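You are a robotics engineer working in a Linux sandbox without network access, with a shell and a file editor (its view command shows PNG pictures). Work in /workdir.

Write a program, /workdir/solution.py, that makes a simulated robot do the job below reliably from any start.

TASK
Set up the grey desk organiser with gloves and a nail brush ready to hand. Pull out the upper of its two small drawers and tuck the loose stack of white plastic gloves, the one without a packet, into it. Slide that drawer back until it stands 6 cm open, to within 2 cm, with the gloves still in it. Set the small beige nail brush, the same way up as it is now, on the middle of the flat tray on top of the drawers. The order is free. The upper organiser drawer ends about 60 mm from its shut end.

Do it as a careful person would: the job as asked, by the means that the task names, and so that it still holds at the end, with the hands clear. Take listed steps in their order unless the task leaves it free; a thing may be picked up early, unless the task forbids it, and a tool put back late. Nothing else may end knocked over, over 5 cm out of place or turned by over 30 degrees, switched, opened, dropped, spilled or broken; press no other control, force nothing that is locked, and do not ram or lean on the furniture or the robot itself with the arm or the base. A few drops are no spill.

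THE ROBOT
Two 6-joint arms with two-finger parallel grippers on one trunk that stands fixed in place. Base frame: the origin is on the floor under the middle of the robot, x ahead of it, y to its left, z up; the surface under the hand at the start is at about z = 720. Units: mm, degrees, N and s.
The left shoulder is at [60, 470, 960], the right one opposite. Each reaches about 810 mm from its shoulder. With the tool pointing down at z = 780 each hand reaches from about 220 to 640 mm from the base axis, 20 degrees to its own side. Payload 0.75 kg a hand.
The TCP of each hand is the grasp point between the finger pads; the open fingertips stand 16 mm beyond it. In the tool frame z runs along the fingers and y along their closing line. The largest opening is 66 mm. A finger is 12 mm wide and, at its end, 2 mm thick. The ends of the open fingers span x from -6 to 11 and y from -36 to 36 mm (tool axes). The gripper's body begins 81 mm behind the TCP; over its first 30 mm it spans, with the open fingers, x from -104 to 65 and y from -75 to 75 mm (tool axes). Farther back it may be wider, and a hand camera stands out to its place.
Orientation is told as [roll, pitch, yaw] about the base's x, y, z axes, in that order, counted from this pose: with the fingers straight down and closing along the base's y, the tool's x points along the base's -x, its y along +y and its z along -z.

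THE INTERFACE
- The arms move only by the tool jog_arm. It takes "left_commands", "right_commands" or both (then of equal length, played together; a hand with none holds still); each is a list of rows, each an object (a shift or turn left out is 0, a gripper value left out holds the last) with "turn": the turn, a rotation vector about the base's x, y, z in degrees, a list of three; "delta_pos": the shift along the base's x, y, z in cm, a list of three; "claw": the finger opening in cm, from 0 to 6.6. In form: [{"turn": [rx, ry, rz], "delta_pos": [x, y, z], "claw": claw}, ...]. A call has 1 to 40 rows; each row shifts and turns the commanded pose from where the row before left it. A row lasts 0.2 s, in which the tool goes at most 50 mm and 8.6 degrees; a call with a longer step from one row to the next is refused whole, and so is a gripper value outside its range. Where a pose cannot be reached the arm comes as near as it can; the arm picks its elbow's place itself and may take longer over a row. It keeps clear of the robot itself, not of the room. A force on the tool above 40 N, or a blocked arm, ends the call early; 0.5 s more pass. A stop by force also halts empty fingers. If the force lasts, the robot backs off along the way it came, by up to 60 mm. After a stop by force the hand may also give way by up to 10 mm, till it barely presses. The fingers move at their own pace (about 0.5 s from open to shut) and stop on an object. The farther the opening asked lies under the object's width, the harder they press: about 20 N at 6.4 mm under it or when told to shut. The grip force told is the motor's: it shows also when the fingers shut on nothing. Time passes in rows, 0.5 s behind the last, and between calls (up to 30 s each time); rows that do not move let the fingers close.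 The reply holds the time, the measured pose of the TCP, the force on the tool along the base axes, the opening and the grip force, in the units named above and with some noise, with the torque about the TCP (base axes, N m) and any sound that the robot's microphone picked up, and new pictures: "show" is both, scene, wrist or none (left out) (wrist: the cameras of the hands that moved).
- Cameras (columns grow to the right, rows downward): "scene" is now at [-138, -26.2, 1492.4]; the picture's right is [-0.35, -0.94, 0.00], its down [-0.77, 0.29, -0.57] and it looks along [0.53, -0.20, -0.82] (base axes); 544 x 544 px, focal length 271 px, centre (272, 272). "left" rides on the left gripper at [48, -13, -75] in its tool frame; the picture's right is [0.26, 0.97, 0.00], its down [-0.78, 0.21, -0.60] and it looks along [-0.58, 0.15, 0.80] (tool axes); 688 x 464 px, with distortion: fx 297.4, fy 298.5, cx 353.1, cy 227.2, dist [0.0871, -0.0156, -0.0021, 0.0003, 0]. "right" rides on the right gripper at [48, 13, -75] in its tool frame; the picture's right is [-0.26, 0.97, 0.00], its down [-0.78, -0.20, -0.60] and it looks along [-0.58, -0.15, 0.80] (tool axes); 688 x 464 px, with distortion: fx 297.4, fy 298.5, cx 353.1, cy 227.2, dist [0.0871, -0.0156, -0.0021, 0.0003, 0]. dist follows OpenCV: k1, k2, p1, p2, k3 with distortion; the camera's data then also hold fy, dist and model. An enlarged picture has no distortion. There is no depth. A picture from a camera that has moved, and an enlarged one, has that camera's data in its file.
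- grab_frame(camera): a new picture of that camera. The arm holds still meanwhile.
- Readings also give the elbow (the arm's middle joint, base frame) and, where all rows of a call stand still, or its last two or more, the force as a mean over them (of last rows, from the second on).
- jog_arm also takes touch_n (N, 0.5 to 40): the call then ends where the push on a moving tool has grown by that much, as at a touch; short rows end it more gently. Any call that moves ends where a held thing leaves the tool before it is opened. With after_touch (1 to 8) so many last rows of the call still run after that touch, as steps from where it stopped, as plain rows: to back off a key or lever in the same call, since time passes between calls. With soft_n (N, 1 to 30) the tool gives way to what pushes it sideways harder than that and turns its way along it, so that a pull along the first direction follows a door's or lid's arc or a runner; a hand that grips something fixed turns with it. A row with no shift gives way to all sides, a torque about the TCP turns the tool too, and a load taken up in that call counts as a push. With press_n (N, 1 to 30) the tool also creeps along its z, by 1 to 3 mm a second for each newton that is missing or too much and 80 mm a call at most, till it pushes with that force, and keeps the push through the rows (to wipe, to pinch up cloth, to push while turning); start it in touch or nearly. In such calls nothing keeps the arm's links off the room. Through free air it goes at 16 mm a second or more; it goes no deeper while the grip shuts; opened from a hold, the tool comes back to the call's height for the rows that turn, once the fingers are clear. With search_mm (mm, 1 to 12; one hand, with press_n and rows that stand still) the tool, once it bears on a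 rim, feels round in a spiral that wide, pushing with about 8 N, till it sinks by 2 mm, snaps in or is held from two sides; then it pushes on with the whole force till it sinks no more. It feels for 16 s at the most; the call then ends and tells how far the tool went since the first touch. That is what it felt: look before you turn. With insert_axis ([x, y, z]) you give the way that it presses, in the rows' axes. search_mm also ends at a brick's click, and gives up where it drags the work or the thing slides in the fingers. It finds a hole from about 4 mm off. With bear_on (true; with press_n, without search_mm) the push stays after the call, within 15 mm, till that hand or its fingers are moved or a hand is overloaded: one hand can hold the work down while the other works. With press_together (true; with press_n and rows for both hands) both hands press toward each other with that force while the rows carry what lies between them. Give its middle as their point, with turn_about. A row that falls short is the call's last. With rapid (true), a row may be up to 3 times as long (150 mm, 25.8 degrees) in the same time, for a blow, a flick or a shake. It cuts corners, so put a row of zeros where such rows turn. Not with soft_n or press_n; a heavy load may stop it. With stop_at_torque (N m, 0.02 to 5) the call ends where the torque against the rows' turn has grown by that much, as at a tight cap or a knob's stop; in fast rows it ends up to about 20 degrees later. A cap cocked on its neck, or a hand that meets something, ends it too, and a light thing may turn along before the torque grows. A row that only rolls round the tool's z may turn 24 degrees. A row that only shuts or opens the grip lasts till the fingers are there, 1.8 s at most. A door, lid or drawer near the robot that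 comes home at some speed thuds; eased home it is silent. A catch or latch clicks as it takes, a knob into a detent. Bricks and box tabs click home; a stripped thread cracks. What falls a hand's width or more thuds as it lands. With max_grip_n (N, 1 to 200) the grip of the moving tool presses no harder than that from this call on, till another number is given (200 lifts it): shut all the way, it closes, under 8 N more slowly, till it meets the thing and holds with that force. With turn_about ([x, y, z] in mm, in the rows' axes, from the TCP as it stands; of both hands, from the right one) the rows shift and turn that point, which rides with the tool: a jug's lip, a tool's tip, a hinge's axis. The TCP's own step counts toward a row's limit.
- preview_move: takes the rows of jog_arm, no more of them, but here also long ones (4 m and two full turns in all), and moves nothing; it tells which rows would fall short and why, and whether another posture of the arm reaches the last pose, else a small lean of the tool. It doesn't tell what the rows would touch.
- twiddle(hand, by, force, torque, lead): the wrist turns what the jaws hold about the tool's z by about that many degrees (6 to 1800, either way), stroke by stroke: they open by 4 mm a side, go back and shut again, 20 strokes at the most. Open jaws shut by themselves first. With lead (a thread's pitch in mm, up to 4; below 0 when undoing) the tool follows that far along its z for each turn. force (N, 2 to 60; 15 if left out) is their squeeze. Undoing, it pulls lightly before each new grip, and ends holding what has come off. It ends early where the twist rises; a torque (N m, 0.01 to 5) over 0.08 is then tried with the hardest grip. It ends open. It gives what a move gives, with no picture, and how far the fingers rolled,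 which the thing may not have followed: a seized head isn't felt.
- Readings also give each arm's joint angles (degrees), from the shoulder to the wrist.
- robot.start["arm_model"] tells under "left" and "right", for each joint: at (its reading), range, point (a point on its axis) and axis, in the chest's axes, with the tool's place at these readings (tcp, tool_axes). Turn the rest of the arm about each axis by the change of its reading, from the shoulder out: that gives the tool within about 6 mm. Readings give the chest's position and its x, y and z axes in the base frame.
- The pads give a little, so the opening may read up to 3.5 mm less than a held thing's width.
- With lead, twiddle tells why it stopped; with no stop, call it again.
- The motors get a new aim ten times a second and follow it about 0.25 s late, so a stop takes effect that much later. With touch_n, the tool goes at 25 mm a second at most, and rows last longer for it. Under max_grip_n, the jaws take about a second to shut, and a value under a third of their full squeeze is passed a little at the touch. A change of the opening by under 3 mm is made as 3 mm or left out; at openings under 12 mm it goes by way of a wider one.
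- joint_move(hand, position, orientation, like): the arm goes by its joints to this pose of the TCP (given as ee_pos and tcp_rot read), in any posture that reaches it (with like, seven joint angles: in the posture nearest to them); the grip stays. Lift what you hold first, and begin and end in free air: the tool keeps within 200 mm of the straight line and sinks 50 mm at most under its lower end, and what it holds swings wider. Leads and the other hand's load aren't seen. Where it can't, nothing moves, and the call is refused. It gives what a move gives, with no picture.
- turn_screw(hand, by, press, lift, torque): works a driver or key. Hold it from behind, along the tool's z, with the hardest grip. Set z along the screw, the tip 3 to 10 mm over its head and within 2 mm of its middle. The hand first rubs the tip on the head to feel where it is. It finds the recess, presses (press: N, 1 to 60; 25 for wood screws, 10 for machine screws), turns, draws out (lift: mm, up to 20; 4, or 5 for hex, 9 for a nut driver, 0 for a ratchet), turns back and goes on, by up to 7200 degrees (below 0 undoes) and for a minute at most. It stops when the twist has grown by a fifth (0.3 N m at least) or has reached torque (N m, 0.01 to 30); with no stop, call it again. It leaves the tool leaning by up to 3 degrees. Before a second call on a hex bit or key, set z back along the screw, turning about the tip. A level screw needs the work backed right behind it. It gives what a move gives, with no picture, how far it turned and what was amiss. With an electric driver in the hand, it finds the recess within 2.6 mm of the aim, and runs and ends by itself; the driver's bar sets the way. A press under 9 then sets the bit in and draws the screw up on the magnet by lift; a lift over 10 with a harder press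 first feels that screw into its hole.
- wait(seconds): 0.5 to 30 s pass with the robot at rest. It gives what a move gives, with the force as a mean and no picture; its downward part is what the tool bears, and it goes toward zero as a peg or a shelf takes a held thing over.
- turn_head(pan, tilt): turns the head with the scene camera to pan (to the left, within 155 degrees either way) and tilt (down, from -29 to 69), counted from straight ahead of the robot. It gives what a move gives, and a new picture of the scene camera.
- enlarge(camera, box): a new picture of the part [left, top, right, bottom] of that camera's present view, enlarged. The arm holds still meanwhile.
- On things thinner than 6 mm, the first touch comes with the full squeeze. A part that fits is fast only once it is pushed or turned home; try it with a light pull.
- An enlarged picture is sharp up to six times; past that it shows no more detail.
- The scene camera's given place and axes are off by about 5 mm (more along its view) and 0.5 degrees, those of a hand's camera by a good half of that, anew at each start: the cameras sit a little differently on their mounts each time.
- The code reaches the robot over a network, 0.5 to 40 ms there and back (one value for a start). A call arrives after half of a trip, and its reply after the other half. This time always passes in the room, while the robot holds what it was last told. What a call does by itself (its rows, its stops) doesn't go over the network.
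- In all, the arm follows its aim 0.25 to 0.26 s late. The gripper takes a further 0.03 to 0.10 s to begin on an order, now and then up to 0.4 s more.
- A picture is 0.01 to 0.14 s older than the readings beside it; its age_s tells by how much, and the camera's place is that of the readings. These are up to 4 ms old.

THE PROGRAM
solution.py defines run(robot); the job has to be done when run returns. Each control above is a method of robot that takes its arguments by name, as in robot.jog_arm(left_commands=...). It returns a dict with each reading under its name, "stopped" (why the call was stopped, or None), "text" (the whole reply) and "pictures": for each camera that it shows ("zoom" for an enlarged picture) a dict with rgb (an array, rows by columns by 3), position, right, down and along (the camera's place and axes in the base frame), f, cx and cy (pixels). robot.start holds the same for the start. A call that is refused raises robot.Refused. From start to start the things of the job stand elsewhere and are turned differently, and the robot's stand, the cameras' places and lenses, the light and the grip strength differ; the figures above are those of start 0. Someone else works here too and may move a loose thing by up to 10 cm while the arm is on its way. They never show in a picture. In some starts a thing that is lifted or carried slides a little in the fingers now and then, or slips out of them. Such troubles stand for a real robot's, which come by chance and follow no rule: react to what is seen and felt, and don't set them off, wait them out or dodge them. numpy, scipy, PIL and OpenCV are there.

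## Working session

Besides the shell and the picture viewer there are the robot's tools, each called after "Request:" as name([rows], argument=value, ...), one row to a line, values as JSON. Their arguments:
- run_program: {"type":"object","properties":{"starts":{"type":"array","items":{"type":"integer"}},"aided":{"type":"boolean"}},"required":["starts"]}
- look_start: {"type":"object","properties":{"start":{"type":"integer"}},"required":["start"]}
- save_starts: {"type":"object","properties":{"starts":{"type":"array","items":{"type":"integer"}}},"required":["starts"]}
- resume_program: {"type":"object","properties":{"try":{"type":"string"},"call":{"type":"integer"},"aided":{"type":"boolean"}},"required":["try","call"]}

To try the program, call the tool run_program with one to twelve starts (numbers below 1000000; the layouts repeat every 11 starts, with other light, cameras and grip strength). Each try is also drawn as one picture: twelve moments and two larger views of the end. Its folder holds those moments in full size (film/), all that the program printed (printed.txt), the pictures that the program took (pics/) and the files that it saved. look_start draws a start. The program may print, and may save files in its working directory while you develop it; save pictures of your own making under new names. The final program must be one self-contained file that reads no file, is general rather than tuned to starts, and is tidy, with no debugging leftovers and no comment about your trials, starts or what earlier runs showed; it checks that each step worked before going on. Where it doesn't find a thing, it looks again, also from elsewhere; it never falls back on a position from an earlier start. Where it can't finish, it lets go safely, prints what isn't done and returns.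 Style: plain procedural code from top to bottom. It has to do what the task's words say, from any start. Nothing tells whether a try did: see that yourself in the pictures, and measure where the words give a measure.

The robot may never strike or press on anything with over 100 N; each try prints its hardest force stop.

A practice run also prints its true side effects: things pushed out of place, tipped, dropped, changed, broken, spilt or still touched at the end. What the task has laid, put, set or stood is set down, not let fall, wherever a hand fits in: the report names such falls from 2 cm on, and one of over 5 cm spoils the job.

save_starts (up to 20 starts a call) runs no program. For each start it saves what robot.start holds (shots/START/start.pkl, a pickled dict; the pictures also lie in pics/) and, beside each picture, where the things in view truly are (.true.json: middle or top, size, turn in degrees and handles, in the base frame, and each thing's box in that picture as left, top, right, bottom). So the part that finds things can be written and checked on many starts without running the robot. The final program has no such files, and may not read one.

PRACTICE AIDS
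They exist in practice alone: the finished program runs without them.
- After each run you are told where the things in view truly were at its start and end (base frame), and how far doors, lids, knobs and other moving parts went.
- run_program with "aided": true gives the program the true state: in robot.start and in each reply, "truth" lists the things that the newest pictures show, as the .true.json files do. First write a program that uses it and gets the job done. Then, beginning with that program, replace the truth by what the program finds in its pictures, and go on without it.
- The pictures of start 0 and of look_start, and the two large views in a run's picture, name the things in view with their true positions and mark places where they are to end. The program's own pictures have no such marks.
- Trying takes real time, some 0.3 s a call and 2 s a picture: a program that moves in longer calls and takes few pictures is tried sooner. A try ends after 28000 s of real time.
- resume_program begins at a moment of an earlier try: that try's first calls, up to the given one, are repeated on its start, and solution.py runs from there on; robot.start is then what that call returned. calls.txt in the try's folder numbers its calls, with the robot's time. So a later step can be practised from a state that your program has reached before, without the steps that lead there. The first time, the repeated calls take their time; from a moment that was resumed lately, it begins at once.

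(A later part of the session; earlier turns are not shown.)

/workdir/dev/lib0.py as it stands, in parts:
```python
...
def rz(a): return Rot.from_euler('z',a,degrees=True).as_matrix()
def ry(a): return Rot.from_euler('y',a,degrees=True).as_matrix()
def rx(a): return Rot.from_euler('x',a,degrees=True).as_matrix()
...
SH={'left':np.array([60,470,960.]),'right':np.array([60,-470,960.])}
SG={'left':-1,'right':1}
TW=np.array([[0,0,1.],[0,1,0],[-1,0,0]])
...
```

Request:
run_program(starts=[0,3,9,14])

```text
start 0: the program ran to its end; ended at 161 s after 98 calls; force stops 0; side effects: none; picture: runs/011_start0/film.png
truly, at the start (base frame, mm): upper organiser drawer middle [545.0, -163.0, 789.0], slid to 0.0 (shut 0.0, open 145.0); loose stack of plastic gloves middle [279.0, -293.0, 723.0], its own corners [[222.0, -226.0, 722.0], [219.0, -359.0, 723.0], [359.0, -349.0, 723.0], [339.0, -218.0, 722.0]], 100% lying open; upper drawer top [546.0, -163.0, 778.0], turned -90.0 degrees; nail brush middle [415.0, 83.0, 737.0], turned 172.0 degrees; top tray of the organiser top [550.0, -163.0, 826.0], turned -90.0 degrees; desk organiser middle [550.0, -251.0, 776.0], turned -90.0 degrees; lower organiser drawer middle [545.0, -163.0, 739.0], slid to 0.0 (shut 0.0, open 145.0); glue stick middle [650.0, -572.0, 768.0], turned -70.0 degrees; pen middle [538.0, -615.0, 725.0], turned -84.0 degrees
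truly, at the end (base frame, mm): upper organiser drawer middle [545.0, -163.0, 789.0], slid to 0.0 (shut 0.0, open 145.0); loose stack of plastic gloves middle [279.0, -293.0, 723.0], its own corners [[222.0, -226.0, 722.0], [219.0, -359.0, 723.0], [359.0, -349.0, 723.0], [339.0, -218.0, 722.0]], 100% lying open; nail brush middle [415.0, 83.0, 737.0], turned 172.0 degrees; top tray of the organiser top [550.0, -163.0, 826.0], turned -90.0 degrees; packet of large gloves middle [461.0, 392.0, 723.0], its own corners [[348.0, 299.0, 721.0], [463.0, 305.0, 720.0], [463.0, 480.0, 720.0], [349.0, 484.0, 726.0]], 75% lying open; pen middle [538.0, -615.0, 725.0], turned -84.0 degrees; pen middle [568.0, -610.0, 725.0], turned -94.0 degrees
truly, parts that move: upper organiser drawer slides from 0 (shut) to 145 (open) mm: 0 at the start, 0 to 0 on the way, 0 at the end; lower organiser drawer slides from 0 (shut) to 145 (open) mm: 0 at the start, 0 to 0 on the way, 0 at the end

start 3: the program ran to its end; ended at 163 s after 98 calls; force stops 0; side effects: none; picture: runs/011_start3/film.png
truly, at the start (base frame, mm): upper organiser drawer middle [545.0, -15.0, 789.0], slid to 0.0 (shut 0.0, open 145.0); loose stack of plastic gloves middle [279.0, -393.0, 723.0], its own corners [[222.0, -326.0, 722.0], [220.0, -459.0, 723.0], [359.0, -449.0, 723.0], [339.0, -318.0, 722.0]], 100% lying open; nail brush middle [245.0, 206.0, 737.0], turned -19.0 degrees; top tray of the organiser top [550.0, -15.0, 826.0], turned -90.0 degrees; lower organiser drawer middle [545.0, -15.0, 739.0], slid to 0.0 (shut 0.0, open 145.0); packet of large gloves middle [461.0, 292.0, 723.0], its own corners [[347.0, 200.0, 721.0], [463.0, 205.0, 720.0], [463.0,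 380.0, 720.0], [349.0, 384.0, 726.0]], 75% lying open; desk organiser middle [550.0, -103.0, 776.0], turned -90.0 degrees
truly, at the end (base frame, mm): upper organiser drawer middle [545.0, -15.0, 789.0], slid to 0.0 (shut 0.0, open 145.0); loose stack of plastic gloves middle [279.0, -393.0, 723.0], its own corners [[222.0, -326.0, 722.0], [220.0, -459.0, 723.0], [359.0, -449.0, 723.0], [339.0, -318.0, 722.0]], 100% lying open; nail brush middle [245.0, 206.0, 737.0], turned -19.0 degrees; top tray of the organiser top [550.0, -15.0, 826.0], turned -90.0 degrees; packet of large gloves middle [461.0, 292.0, 723.0], its own corners [[347.0, 200.0, 721.0], [463.0, 205.0, 720.0], [463.0, 380.0, 720.0], [349.0, 384.0, 726.0]], 75% lying open
truly, parts that move: upper organiser drawer slides from 0 (shut) to 145 (open) mm: 0 at the start, 0 to 0 on the way, 0 at the end; lower organiser drawer slides from 0 (shut) to 145 (open) mm: 0 at the start, 0 to 0 on the way, 0 at the end

start 9: the program ran to its end; ended at 168 s after 98 calls; force stops 0; side effects: none; picture: runs/011_start9/film.png
truly, at the start (base frame, mm): upper organiser drawer middle [545.0, 44.0, 789.0], slid to 0.0 (shut 0.0, open 145.0); loose stack of plastic gloves middle [279.0, -293.0, 723.0], its own corners [[222.0, -226.0, 722.0], [219.0, -359.0, 723.0], [359.0, -349.0, 723.0], [339.0, -218.0, 722.0]], 100% lying open; nail brush middle [269.0, 247.0, 737.0], turned 175.0 degrees; top tray of the organiser top [550.0, 44.0, 826.0], turned -90.0 degrees; desk organiser middle [550.0, -44.0, 776.0], turned -90.0 degrees; lower organiser drawer middle [545.0, 44.0, 739.0], slid to 0.0 (shut 0.0, open 145.0); packet of large gloves middle [461.0, 392.0, 723.0],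 its own corners [[348.0, 299.0, 721.0], [463.0, 305.0, 720.0], [463.0, 480.0, 720.0], [349.0, 484.0, 726.0]], 75% lying open
truly, at the end (base frame, mm): upper organiser drawer middle [545.0, 44.0, 789.0], slid to 0.0 (shut 0.0, open 145.0); loose stack of plastic gloves middle [279.0, -293.0, 723.0], its own corners [[222.0, -226.0, 722.0], [219.0, -359.0, 723.0], [359.0, -349.0, 723.0], [339.0, -218.0, 722.0]], 100% lying open; nail brush middle [269.0, 247.0, 737.0], turned 175.0 degrees; top tray of the organiser top [550.0, 44.0, 826.0], turned -90.0 degrees; packet of large gloves middle [461.0, 392.0, 723.0], its own corners [[348.0, 299.0, 721.0], [463.0, 305.0, 720.0], [463.0, 480.0, 720.0], [349.0, 484.0, 726.0]], 75% lying open; pen middle [538.0, -615.0, 725.0], turned -84.0 degrees; pen middle [568.0, -610.0, 725.0], turned -94.0 degrees
truly, parts that move: upper organiser drawer slides from 0 (shut) to 145 (open) mm: 0 at the start, 0 to 0 on the way, 0 at the end; lower organiser drawer slides from 0 (shut) to 145 (open) mm: 0 at the start, 0 to 0 on the way, 0 at the end

start 14: the program ran to its end; ended at 165 s after 98 calls; force stops 0; side effects: none; picture: runs/011_start14/film.png
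truly, at the start (base frame, mm): upper organiser drawer middle [545.0, -15.0, 789.0], slid to 0.0 (shut 0.0, open 145.0); loose stack of plastic gloves middle [279.0, -393.0, 723.0], its own corners [[222.0, -326.0, 722.0], [219.0, -459.0, 723.0], [359.0, -449.0, 723.0], [339.0, -318.0, 722.0]], 100% lying open; nail brush middle [245.0, 206.0, 737.0], turned -19.0 degrees; top tray of the organiser top [550.0, -15.0, 826.0], turned -90.0 degrees; desk organiser middle [550.0, -103.0, 776.0], turned -90.0 degrees; lower organiser drawer middle [545.0, -15.0, 739.0], slid to 0.0 (shut 0.0, open 145.0)
truly, at the end (base frame, mm): upper organiser drawer middle [545.0, -15.0, 789.0], slid to 0.0 (shut 0.0, open 145.0); loose stack of plastic gloves middle [279.0, -393.0, 723.0], its own corners [[222.0, -326.0, 722.0], [219.0, -459.0, 723.0], [359.0, -449.0, 723.0], [339.0, -318.0, 722.0]], 100% lying open; nail brush middle [245.0, 206.0, 737.0], turned -19.0 degrees; top tray of the organiser top [550.0, -15.0, 826.0], turned -90.0 degrees; packet of large gloves middle [461.0, 292.0, 723.0], its own corners [[348.0, 199.0, 721.0], [463.0, 205.0, 720.0], [463.0, 380.0, 720.0], [349.0, 384.0, 726.0]], 75% lying open
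truly, parts that move: upper organiser drawer slides from 0 (shut) to 145 (open) mm: 0 at the start, 0 to 0 on the way, 0 at the end; lower organiser drawer slides from 0 (shut) to 145 (open) mm: 0 at the start, 0 to 0 on the way, 0 at the end
```

```bash
cd /workdir; head -52 runs/011_start0/out.txt; cat > dev/fit6.py <<'E'
import sys; sys.path.insert(0,'/workdir/dev')
from lib0 import *
np.set_printoptions(suppress=True,linewidth=200,precision=2)
def frames(h,q):
    s=SG[h]; A=rz(s*q[0]); E=SH[h]+A@ry(q[1])@[60,0,300]; F=A@ry(q[1]+q[2]-90); W=E+300*F[:,0]; G=F@rx(s*q[3]); R=G@ry(q[4])@TW@rz(s*q[5]); p=W+199.7*R[:,2]
    ax=np.array([[0,0,s],A[:,1],A[:,1],s*F[:,0],G[:,1],s*R[:,2]]); pt=np.array([SH[h],SH[h],E,W,W,W])
    return ax,pt,p,R,E,W
def tau(h,q):
    ax,pt,p,R,E,W=frames(h,q); g=np.array([0,0,-1.])
    masses=[((SH[h]+E)/2,.8,2),((E+W)/2,.7,3),(W+100*R[:,2],.8,6)]
    return np.array([sum(m*np.cross(c-pt[j],g)@ax[j] for c,m,k in masses if j<k)/100 for j in range(6)])
for s in(0,3,9,14):
    D=pickle.load(open(f'runs/011_start{s}/D.pkl','rb'))
    for h in('left','right'):
        S=[d for d in D if d[0]==h and d[1] in '+-']
        T=np.array([tau(h,d[2]) for d in S]); e=np.array([d[2]-d[3] for d in S]); sg=np.array([1 if d[1]=='+' else -1 for d in S])
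        out=[]
        for j in range(6):
            A=np.c_[sg,T[:,j]+1e-9,sg*np.abs(T[:,j])] if j in(1,2,3,4) else np.c_[sg,np.ones(len(sg))]
            x=np.linalg.lstsq(A,e[:,j],rcond=None)[0]; out.append(f'{x} ({np.std(e[:,j]-A@x):.2f})')
        print(s,h[0],*out)
E
python dev/fit6.py
```

```text
left jm [ -0.  -22.6 112.7  -0.   89.9  -0. ] [-0.22 -1.42  0.28 -0.1  -0.26 -0.02] [11.8, -1.8, 7.9] None
right jm [  0.  -22.6 112.7   0.   89.9   0. ] [-0.37 -1.4   0.21 -0.   -0.21 -0.17] [12.2, 1.4, 6.2] None
left jm [ 70.6  54.7  53.1 -67.8 101.9  95.6] [ 0.2  -0.21 -0.86 -0.75  0.32  0.45] [-8.1, 25.6, 1.9] None
 7.1 left [422.9  58.6 940.5] err [ -3.2   1.6 -31.7] [3.6 1.8 0. ] F [-1.7, 0.1, -7.9] w 66.0 q [68.3, 55.3, 0.0, 51.4, -69.8, 99.6, 92.9]  
left - [ 68.1  52.2  50.6 -70.3  99.4  93.1] [-0.21 -2.9  -1.03 -0.42 -0.12  0.04] [-1.7, 0.1, -7.9] None
 8.7 left [400.   56.4 931.2] err [ 2.   0.9 -3.5] [0.2 0.4 0.2] F [0.7, 2.5, 3.3] w 66.0 q [70.3, 55.2, 0.0, 52.9, -67.5, 101.7, 95.4]  
left + [ 70.6  54.7  53.1 -67.8 101.9  95.6] [ 0.27 -0.41  0.22 -0.19  0.14  0.17] [0.7, 2.5, 3.3] None
 10.3 left [370.4  58.6 896.8] err [ 1.4  0.6 -3.5] [ 0.2  0.1 -0. ] F [2.5, -1.1, 3.7] w 66.0 q [72.9, 57.7, 0.0, 55.5, -65.3, 104.1, 98.2]  
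left + [ 73.1  57.2  55.6 -65.3 104.4  98.1] [ 0.15 -0.37 -0.02  0.02  0.25 -0.1 ] [2.5, -1.1, 3.7] None
 11.8 left [393.6  59.1 904.1] err [ -4.4   3.6 -30.6] [3.3 1.5 0.1] F [-0.2, -1.2, -7.7] w 66.0 q [70.8, 57.8, 0.0, 53.9, -67.2, 102.1, 95.9]  
left - [ 70.6  54.7  53.1 -67.8 101.9  95.6] [-0.25 -2.92 -0.96 -0.54 -0.11 -0.36] [-0.2, -1.2, -7.7] None
left wait [ 70.6  54.7  53.1 -67.8 101.9  95.6] [-0.19 -2.85 -0.66 -0.49 -0.16 -0.29] [0.2, -2.7, -6.8] None
 16.1 left [394.4  58.3 906.7] err [ -1.3   2.8 -25.2] [ 2.8  1.3 -0. ] F [-0.3, 3.1, -5.0] w 66.0 q [70.8, 57.6, 0.0, 53.6, -67.3, 102.0, 95.7]  
left s+ [ 70.8  54.9  53.3 -67.6 102.1  95.8] [ 0.   -2.58 -0.43 -0.29  0.09  0.1 ] [-0.3, 3.1, -5.0] None
 16.8 left [393.5  58.2 906. ] err [  0.1   2.6 -23. ] [ 2.2  0.9 -0. ] F [9.3, -23.8, -5.9] w 66.0 q [70.9, 57.6, 0.0, 53.7, -67.1, 102.0, 96.1]  
left s+ [ 71.   55.1  53.5 -67.4 102.3  96. ] [ 0.11 -2.34 -0.43 -0.17  0.34 -0.28] [9.3, -23.8, -5.9] None
 17.5 left [392.1  58.1 905.7] err [  1.    2.4 -20.5] [ 2.   0.9 -0.1] F [6.9, -17.2, -4.2] w 66.0 q [71.0, 57.5, 0.0, 53.8, -67.0, 102.1, 96.2]  
left s+ [ 71.2  55.3  53.7 -67.2 102.5  96.2] [ 0.18 -2.07 -0.39 -0.11  0.47 -0.15] [6.9, -17.2, -4.2] None
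 18.3 left [389.3  58.3 903.1] err [  0.5   2.4 -20.3] [ 1.8  0.8 -0.3] F [7.7, -20.2, -4.9] w 66.0 q [71.3, 57.5, 0.0, 54.4, -66.8, 102.1, 96.8]  
left s+ [ 71.4  55.5  53.9 -67.  102.7  96.4] [ 0.12 -1.86 -0.73 -0.16  0.65 -0.45] [7.7, -20.2, -4.9] None
 19.0 left [387.   59.5 904. ] err [  0.5   3.5 -16.6] [2.  0.9 0.1] F [-3.0, 12.6, -1.9] w 66.0 q [71.4, 57.5, 0.0, 54.4, -66.6, 102.8, 96.4]  
left s+ [ 71.6  55.7  54.1 -66.8 102.9  96.6] [ 0.19 -1.59 -0.59 -0.14  0.2   0.03] [-3.0, 12.6, -1.9] None
 19.8 left [385.3  58.5 903.3] err [  1.2   2.3 -14.5] [1.4 0.7 0. ] F [0.8, 2.0, -0.1] w 66.0 q [71.6, 57.5, 0.0, 54.4, -66.4, 102.8, 96.7]  
left s+ [ 71.8  55.9  54.3 -66.6 103.1  96.8] [ 0.21 -1.49 -0.22 -0.14  0.3  -0.05] [0.8, 2.0, -0.1] None
 20.6 left [383.6  57.6 902.7] err [  1.8   1.2 -12.4] [ 1.   0.7 -0.2] F [5.3, -12.6, -1.4] w 66.0 q [71.8, 57.5, 0.0, 54.4, -66.2, 102.8, 96.8]  
left s+ [ 72.   56.1  54.5 -66.4 103.3  97. ] [ 0.21 -1.22 -0.15 -0.15  0.59  0.02] [5.3, -12.6, -1.4] None
 21.3 left [380.8  57.9 900.8] err [  1.3   1.2 -11.5] [ 0.9  0.5 -0.3] F [6.0, -12.5, -0.4] w 66.0 q [72.0, 57.5, 0.0, 55.0, -66.1, 102.9, 97.3]  
left s+ [ 72.2  56.3  54.7 -66.2 103.5  97.2] [ 0.15 -1.07 -0.37 -0.05  0.6  -0.18] [6.0, -12.5, -0.4] None
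 22.0 left [378.3  59.6 900.8] err [ 1.1  2.7 -8.8] [1.1 0.7 0.2] F [-3.9, 17.8, 2.9] w 66.0 q [72.1, 57.5, 0.0, 55.0, -65.8, 103.6, 97.1]  
left s+ [ 72.4  56.5  54.9 -66.  103.7  97.4] [ 0.25 -0.89 -0.16 -0.21  0.04  0.24] [-3.9, 17.8, 2.9] None
 22.8 left [376.   58.4 900.3] err [ 1.2  1.2 -6.7] [0.5 0.4 0.1] F [-1.4, 5.0, 4.0] w 66.0 q [72.4, 57.5, 0.0, 55.0, -65.5, 103.7, 97.5]  
left s+ [ 72.6  56.7  55.1 -65.8 103.9  97.6] [ 0.19 -0.69  0.04 -0.2   0.2  -0.01] [-1.4, 5.0, 4.0] None
 23.5 left [373.8  58.2 899.7] err [ 1.3  0.7 -4.6] [ 0.3  0.3 -0. ] F [3.3, -5.3, 4.4] w 66.0 q [72.6, 57.5, 0.0, 55.2, -65.4, 103.8, 97.7]  
left s+ [ 72.8  56.9  55.3 -65.6 104.1  97.8] [ 0.16 -0.47  0.01 -0.09  0.26 -0.02] [3.3, -5.3, 4.4] None
left jm [ 48.6  19.3 111.  -49.7  96.8 -15.2] [-0.22 -1.99  0.07  0.01  0.05 -0.37] [8.8, -12.1, -5.1] None
 27.0 left [380.5 359.7 952.3] err [ -5.2   1.6 -13.3] [2.1 2.1 0.2] F [-2.0, -1.4, -7.2] w 66.0 q [46.5, 18.9, 0.0, 109.3, -51.8, 94.7, -17.6]  
left - [ 46.1  16.8 108.5 -52.2  94.3 -17.7] [-0.32 -2.03 -0.87 -0.41 -0.3  -0.18] [-2.0, -1.4, -7.2] None
 28.3 left [362.7 356.7 945.4] err [ 1.8 -0.3 -1.4] [-0.5  0.2 -0.1] F [1.6, -0.3, 4.2] w 66.0 q [48.5, 19.5, 0.0, 110.7, -49.6, 96.4, -15.5]  
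left + [ 48.6  19.3 111.  -49.7  96.8 -15.2] [ 0.24 -0.1   0.2  -0.09  0.49  0.27] [1.6, -0.3, 4.2] None
 29.5 left [337.3 358.1 930.1] err [ 1.4  0.1 -1.7] [-0.4 -0.2 -0. ] F [3.6, -0.8, 3.9] w 66.0 q [51.0, 22.0, 0.0, 113.4, -47.3, 98.9, -12.5]  
left + [ 51.1  21.8 113.5 -47.2  99.3 -12.7] [ 0.18 -0.11  0.01  0.07  0.52 -0.26] [3.6, -0.8, 3.9] None
 30.6 left [356.6 360.  934.1] err [ -4.3   3.  -12.7] [2.1 2.3 0.2] F [-1.9, -0.6, -7.6] w 66.0 q [48.7, 21.6, 0.0, 111.6, -49.3, 97.0, -15.4]  
left - [ 48.6  19.3 111.  -49.7  96.8 -15.2] [-0.07 -2.19 -0.74 -0.38 -0.12  0.13] [-1.9, -0.6, -7.6] None
left jm [ 51.3  -6.  122.6 154.2 -58.6 -81.5] [ 0.06 -1.6  -0.64  0.1   0.01 -0.38] [0.5, 2.1, -8.5] None
 36.6 left [333.3 280.3 962.8] err [ -4.3   1.8 -14. ] [ 1.4  2.  -0.1] F [0.6, -0.8, -9.6] w 66.0 q [48.8, -7.0, 0.0, 120.9, 152.4, -60.9, -84.4]  
left - [ 48.8  -8.5 120.1 151.7 -61.1 -84. ] [-0.05 -1.47 -0.91 -0.63 -0.16  0.22] [0.6, -0.8, -9.6] None
 38.0 left [319.3 266.7 948.2] err [0.9 0.8 1.4] [ 0.  -0.   0.4] F [2.4, -1.1, 7.5] w 66.0 q [51.1, -6.0, 0.0, 122.2, 154.4, -59.0, -81.6]  
left + [ 51.3  -6.  122.6 154.2 -58.6 -81.5] [ 0.17  0.05  0.24 -0.02  0.33 -0.1 ] [2.4, -1.1, 7.5] None
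 39.3 left [297.9 258.3 918.9] err [0.7 1.6 0.7] [ 0.2 -0.1  0.1] F [1.6, -2.2, 6.9] w 66.0 q [53.7, -3.6, 0.0, 125.0, 156.6, -56.4, -79.1]  
left + [ 53.8  -3.5 125.1 156.7 -56.1 -79. ] [ 0.13  0.13 -0.04  0.23  0.2   0.01] [1.6, -2.2, 6.9] None
 40.6 left [313.4 268.8 932.9] err [ -5.    2.9 -13.9] [1.5 1.8 0. ] F [-1.0, -0.7, -10.3] w 66.0 q [51.4, -4.4, 0.0, 123.4, 154.8, -58.4, -81.7]  
left - [ 51.3  -6.  122.6 154.2 -58.6 -81.5] [-0.15 -1.56 -0.95 -0.44 -0.18 -0.06] [-1.0, -0.7, -10.3] None
0 l [ 0.17 -0.  ] (0.08) [ 0.54 -0.2   0.09] (0.10) [ 0.49 -0.12 -0.01] (0.12) [ 0.19 -0.6  -0.04] (0.14) [ 0.23 -0.21  0.18] (0.12) [0.09 0.05] (0.20)
0 r [0.26 0.04] (0.16) [ 0.49 -0.19  0.1 ] (0.13) [ 0.53 -0.12 -0.05] (0.20) [ 0.34 -0.45 -0.15] (0.21) [ 0.39 -0.43 -0.09] (0.13) [ 0.21 -0.01] (0.19)
3 l [ 0.13 -0.01] (0.09) [ 0.51 -0.21  0.09] (0.11) [ 0.56 -0.11 -0.06] (0.12) [ 0.19 -0.52  0.04] (0.17) [ 0.31 -0.4  -0.23] (0.15) [0.1  0.02] (0.22)
3 r [0.16 0.01] (0.07) [ 0.51 -0.2   0.09] (0.13) [ 0.24 -0.11  0.08] (0.17) [ 0.14 -0.59  0.01] (0.16) [ 0.26 -0.22 -0.02] (0.14) [ 0.18 -0.01] (0.17)
9 l [ 0.13 -0.02] (0.10) [ 0.44 -0.19  0.1 ] (0.15) [ 0.54 -0.12 -0.06] (0.13) [ 0.15 -0.42  0.16] (0.21) [ 0.1  -0.32  0.25] (0.16) [0.1  0.05] (0.25)
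9 r [ 0.17 -0.01] (0.10) [ 0.53 -0.2   0.1 ] (0.13) [ 0.26 -0.11  0.01] (0.20) [ 0.08 -0.71  0.33] (0.22) [ 0.3  -0.25 -0.13] (0.16) [ 0.08 -0.06] (0.31)
14 l [ 0.12 -0.01] (0.12) [ 0.57 -0.2   0.07] (0.18) [ 0.1  -0.12  0.08] (0.26) [ 0.17 -0.6   0.07] (0.15) [ 0.25 -0.16  0.02] (0.18) [0.03 0.06] (0.32)
14 r [ 0.2  -0.01] (0.18) [ 0.38 -0.2   0.11] (0.18) [ 0.33 -0.12  0.04] (0.19) [ 0.22 -0.67 -0.11] (0.26) [ 0.15 -0.22  0.2 ] (0.21) [ 0.21 -0.02] (0.30)
```

```bash
cd /workdir; python - <<'E'
import pickle,numpy as np
for s in range(20):
    d=pickle.load(open(f'shots/{s}/start.pkl','rb'))
    if s==0: print(d.keys()); print(d['arm_model']['right'])
    print(s,d['chest position'],d['head pan, tilt'],d['arm_model']['right']['joints'][1]['point'] if 'joints' in d['arm_model']['right'] else '', d['left_ee_pos'],d['right_ee_pos'],d['right_tcp_rot'])
E
```

```text
dict_keys(['stopped', 'text', 'time', 'left_ee_pos', 'left_tcp_rot', 'left_wrist_force', 'left_torque', 'left_gripper_width', 'left_gripper_force', 'left_joint angles', 'left_elbow', 'right_ee_pos', 'right_tcp_rot', 'right_wrist_force', 'right_torque', 'right_gripper_width', 'right_gripper_force', 'right_joint angles', 'right_elbow', 'chest position', 'chest axes', 'head pan, tilt', 'pictures', 'arm_model'])
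{'at': [17.54, 0.72, 0.0, 86.52, 0.03, 93.32, 17.35], 'range': [[-175.0, 175.0], [-104.0, 70.0], [0.0, 0.0], [2.0, 178.0], [-175.0, 175.0], [-105.0, 126.0], [-175.0, 175.0]], 'point': [[60.0, -470.0, -48.0], [60.0, -470.0, 0.0], [60.0, -470.0, 0.0], [120.4, -450.9, 299.2], [310.8, -390.7, 308.9], [406.1, -360.6, 313.7], [405.1, -360.9, 209.0]], 'axis': [[0.0, 0.0, 1.0], [-0.3014, 0.9535, 0.0], [0.0, 0.0, 0.0], [-0.3014, 0.9535, 0.0], [0.9524, 0.301, 0.0482], [-0.3014, 0.9535, 0.0005], [-0.0094, -0.0024, -1.0]], 'slides': [False, False, False, False, False, False, False], 'tcp': [404.3, -361.1, 114.0], 'tool_axes': [[-1.0, -0.0025, 0.0087], [-0.0026, 1.0, -0.0024], [-0.0086, -0.0024, -1.0]]}
0 [-0.0, 0.0, 960.0] [-20.8, 55.3]  [290.2, -2.6, 1005.3] [404.1, -361.2, 1074.0] [-0.1, 0.5, 0.1]
1 [-0.0, 0.1, 959.7] [-6.7, 50.9]  [446.8, 380.6, 1056.1] [345.6, -77.1, 1006.2] [-0.7, 0.4, 0.0]
2 [0.1, -0.1, 960.0] [-22.7, 42.4]  [351.2, 44.7, 1004.8] [385.4, -306.2, 1068.2] [-0.2, 0.5, 0.1]
3 [-0.2, -0.1, 959.8] [-6.0, 56.5]  [339.6, 99.4, 1006.3] [310.3, -171.3, 1068.4] [-0.4, 0.3, 0.1]
4 [-0.0, 0.0, 960.1] [-28.6, 52.0]  [289.3, -2.4, 1005.5] [351.0, -460.1, 1060.1] [-0.2, 0.6, -0.1]
5 [-0.1, -0.2, 960.1] [-16.2, 45.1]  [290.1, 10.6, 1058.7] [313.2, -352.6, 1078.0] [-0.2, 0.3, 0.1]
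6 [-0.0, -0.1, 960.0] [-46.1, 47.6]  [396.1, 470.7, 1045.0] [289.2, -406.6, 1049.7] [-0.2, 0.3, 0.0]
7 [-0.0, 0.0, 960.0] [10.3, 55.8]  [300.7, 187.9, 1088.3] [352.3, -33.1, 1004.5] [-0.8, 0.5, 0.1]
8 [0.1, 0.0, 960.0] [-30.8, 47.6]  [353.1, 25.6, 1004.4] [333.6, -336.4, 1045.8] [-0.4, 0.4, 0.1]
9 [-0.0, 0.1, 960.0] [-3.7, 47.6]  [330.4, 127.7, 1039.3] [322.5, -146.5, 1033.3] [-0.4, 0.4, 0.1]
10 [-0.2, -0.2, 959.9] [-9.8, 57.8]  [333.6, 118.5, 1007.0] [341.0, -242.7, 1074.8] [-0.5, 0.5, 0.0]
11 [0.1, 0.1, 960.1] [-17.2, 46.0]  [351.5, 43.0, 1005.2] [302.1, -329.8, 1098.4] [-0.2, 0.4, 0.1]
12 [0.1, -0.1, 960.1] [0.7, 51.6]  [343.1, 240.0, 1087.6] [352.7, -32.0, 1005.3] [-0.7, 0.4, 0.0]
13 [-0.0, 0.1, 959.9] [-16.9, 55.2]  [353.3, 22.0, 1004.6] [290.4, -202.7, 1133.6] [-0.4, 0.3, 0.0]
14 [-0.1, 0.0, 960.1] [-1.7, 61.3]  [277.5, 83.6, 1085.3] [357.8, -217.2, 1028.8] [-0.4, 0.4, 0.1]
15 [0.2, 0.1, 960.1] [-15.4, 47.4]  [288.6, -19.2, 1005.0] [346.7, -445.2, 1088.8] [-0.2, 0.6, 0.1]
16 [0.2, 0.1, 959.9] [-21.5, 43.4]  [289.2, -18.6, 1004.6] [331.9, -359.1, 1132.6] [-0.1, 0.3, 0.1]
17 [-0.1, 0.1, 960.1] [-31.6, 55.1]  [288.5, -30.9, 1005.3] [305.6, -476.0, 1056.3] [-0.1, 0.4, -0.2]
18 [0.1, -0.0, 960.0] [3.4, 49.5]  [348.7, 231.7, 1085.6] [349.7, -55.1, 1005.4] [-0.6, 0.5, 0.1]
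19 [0.1, -0.1, 960.1] [-30.8, 60.1]  [352.6, 36.5, 1004.3] [319.6, -387.3, 1046.7] [-0.3, 0.4, 0.1]
```

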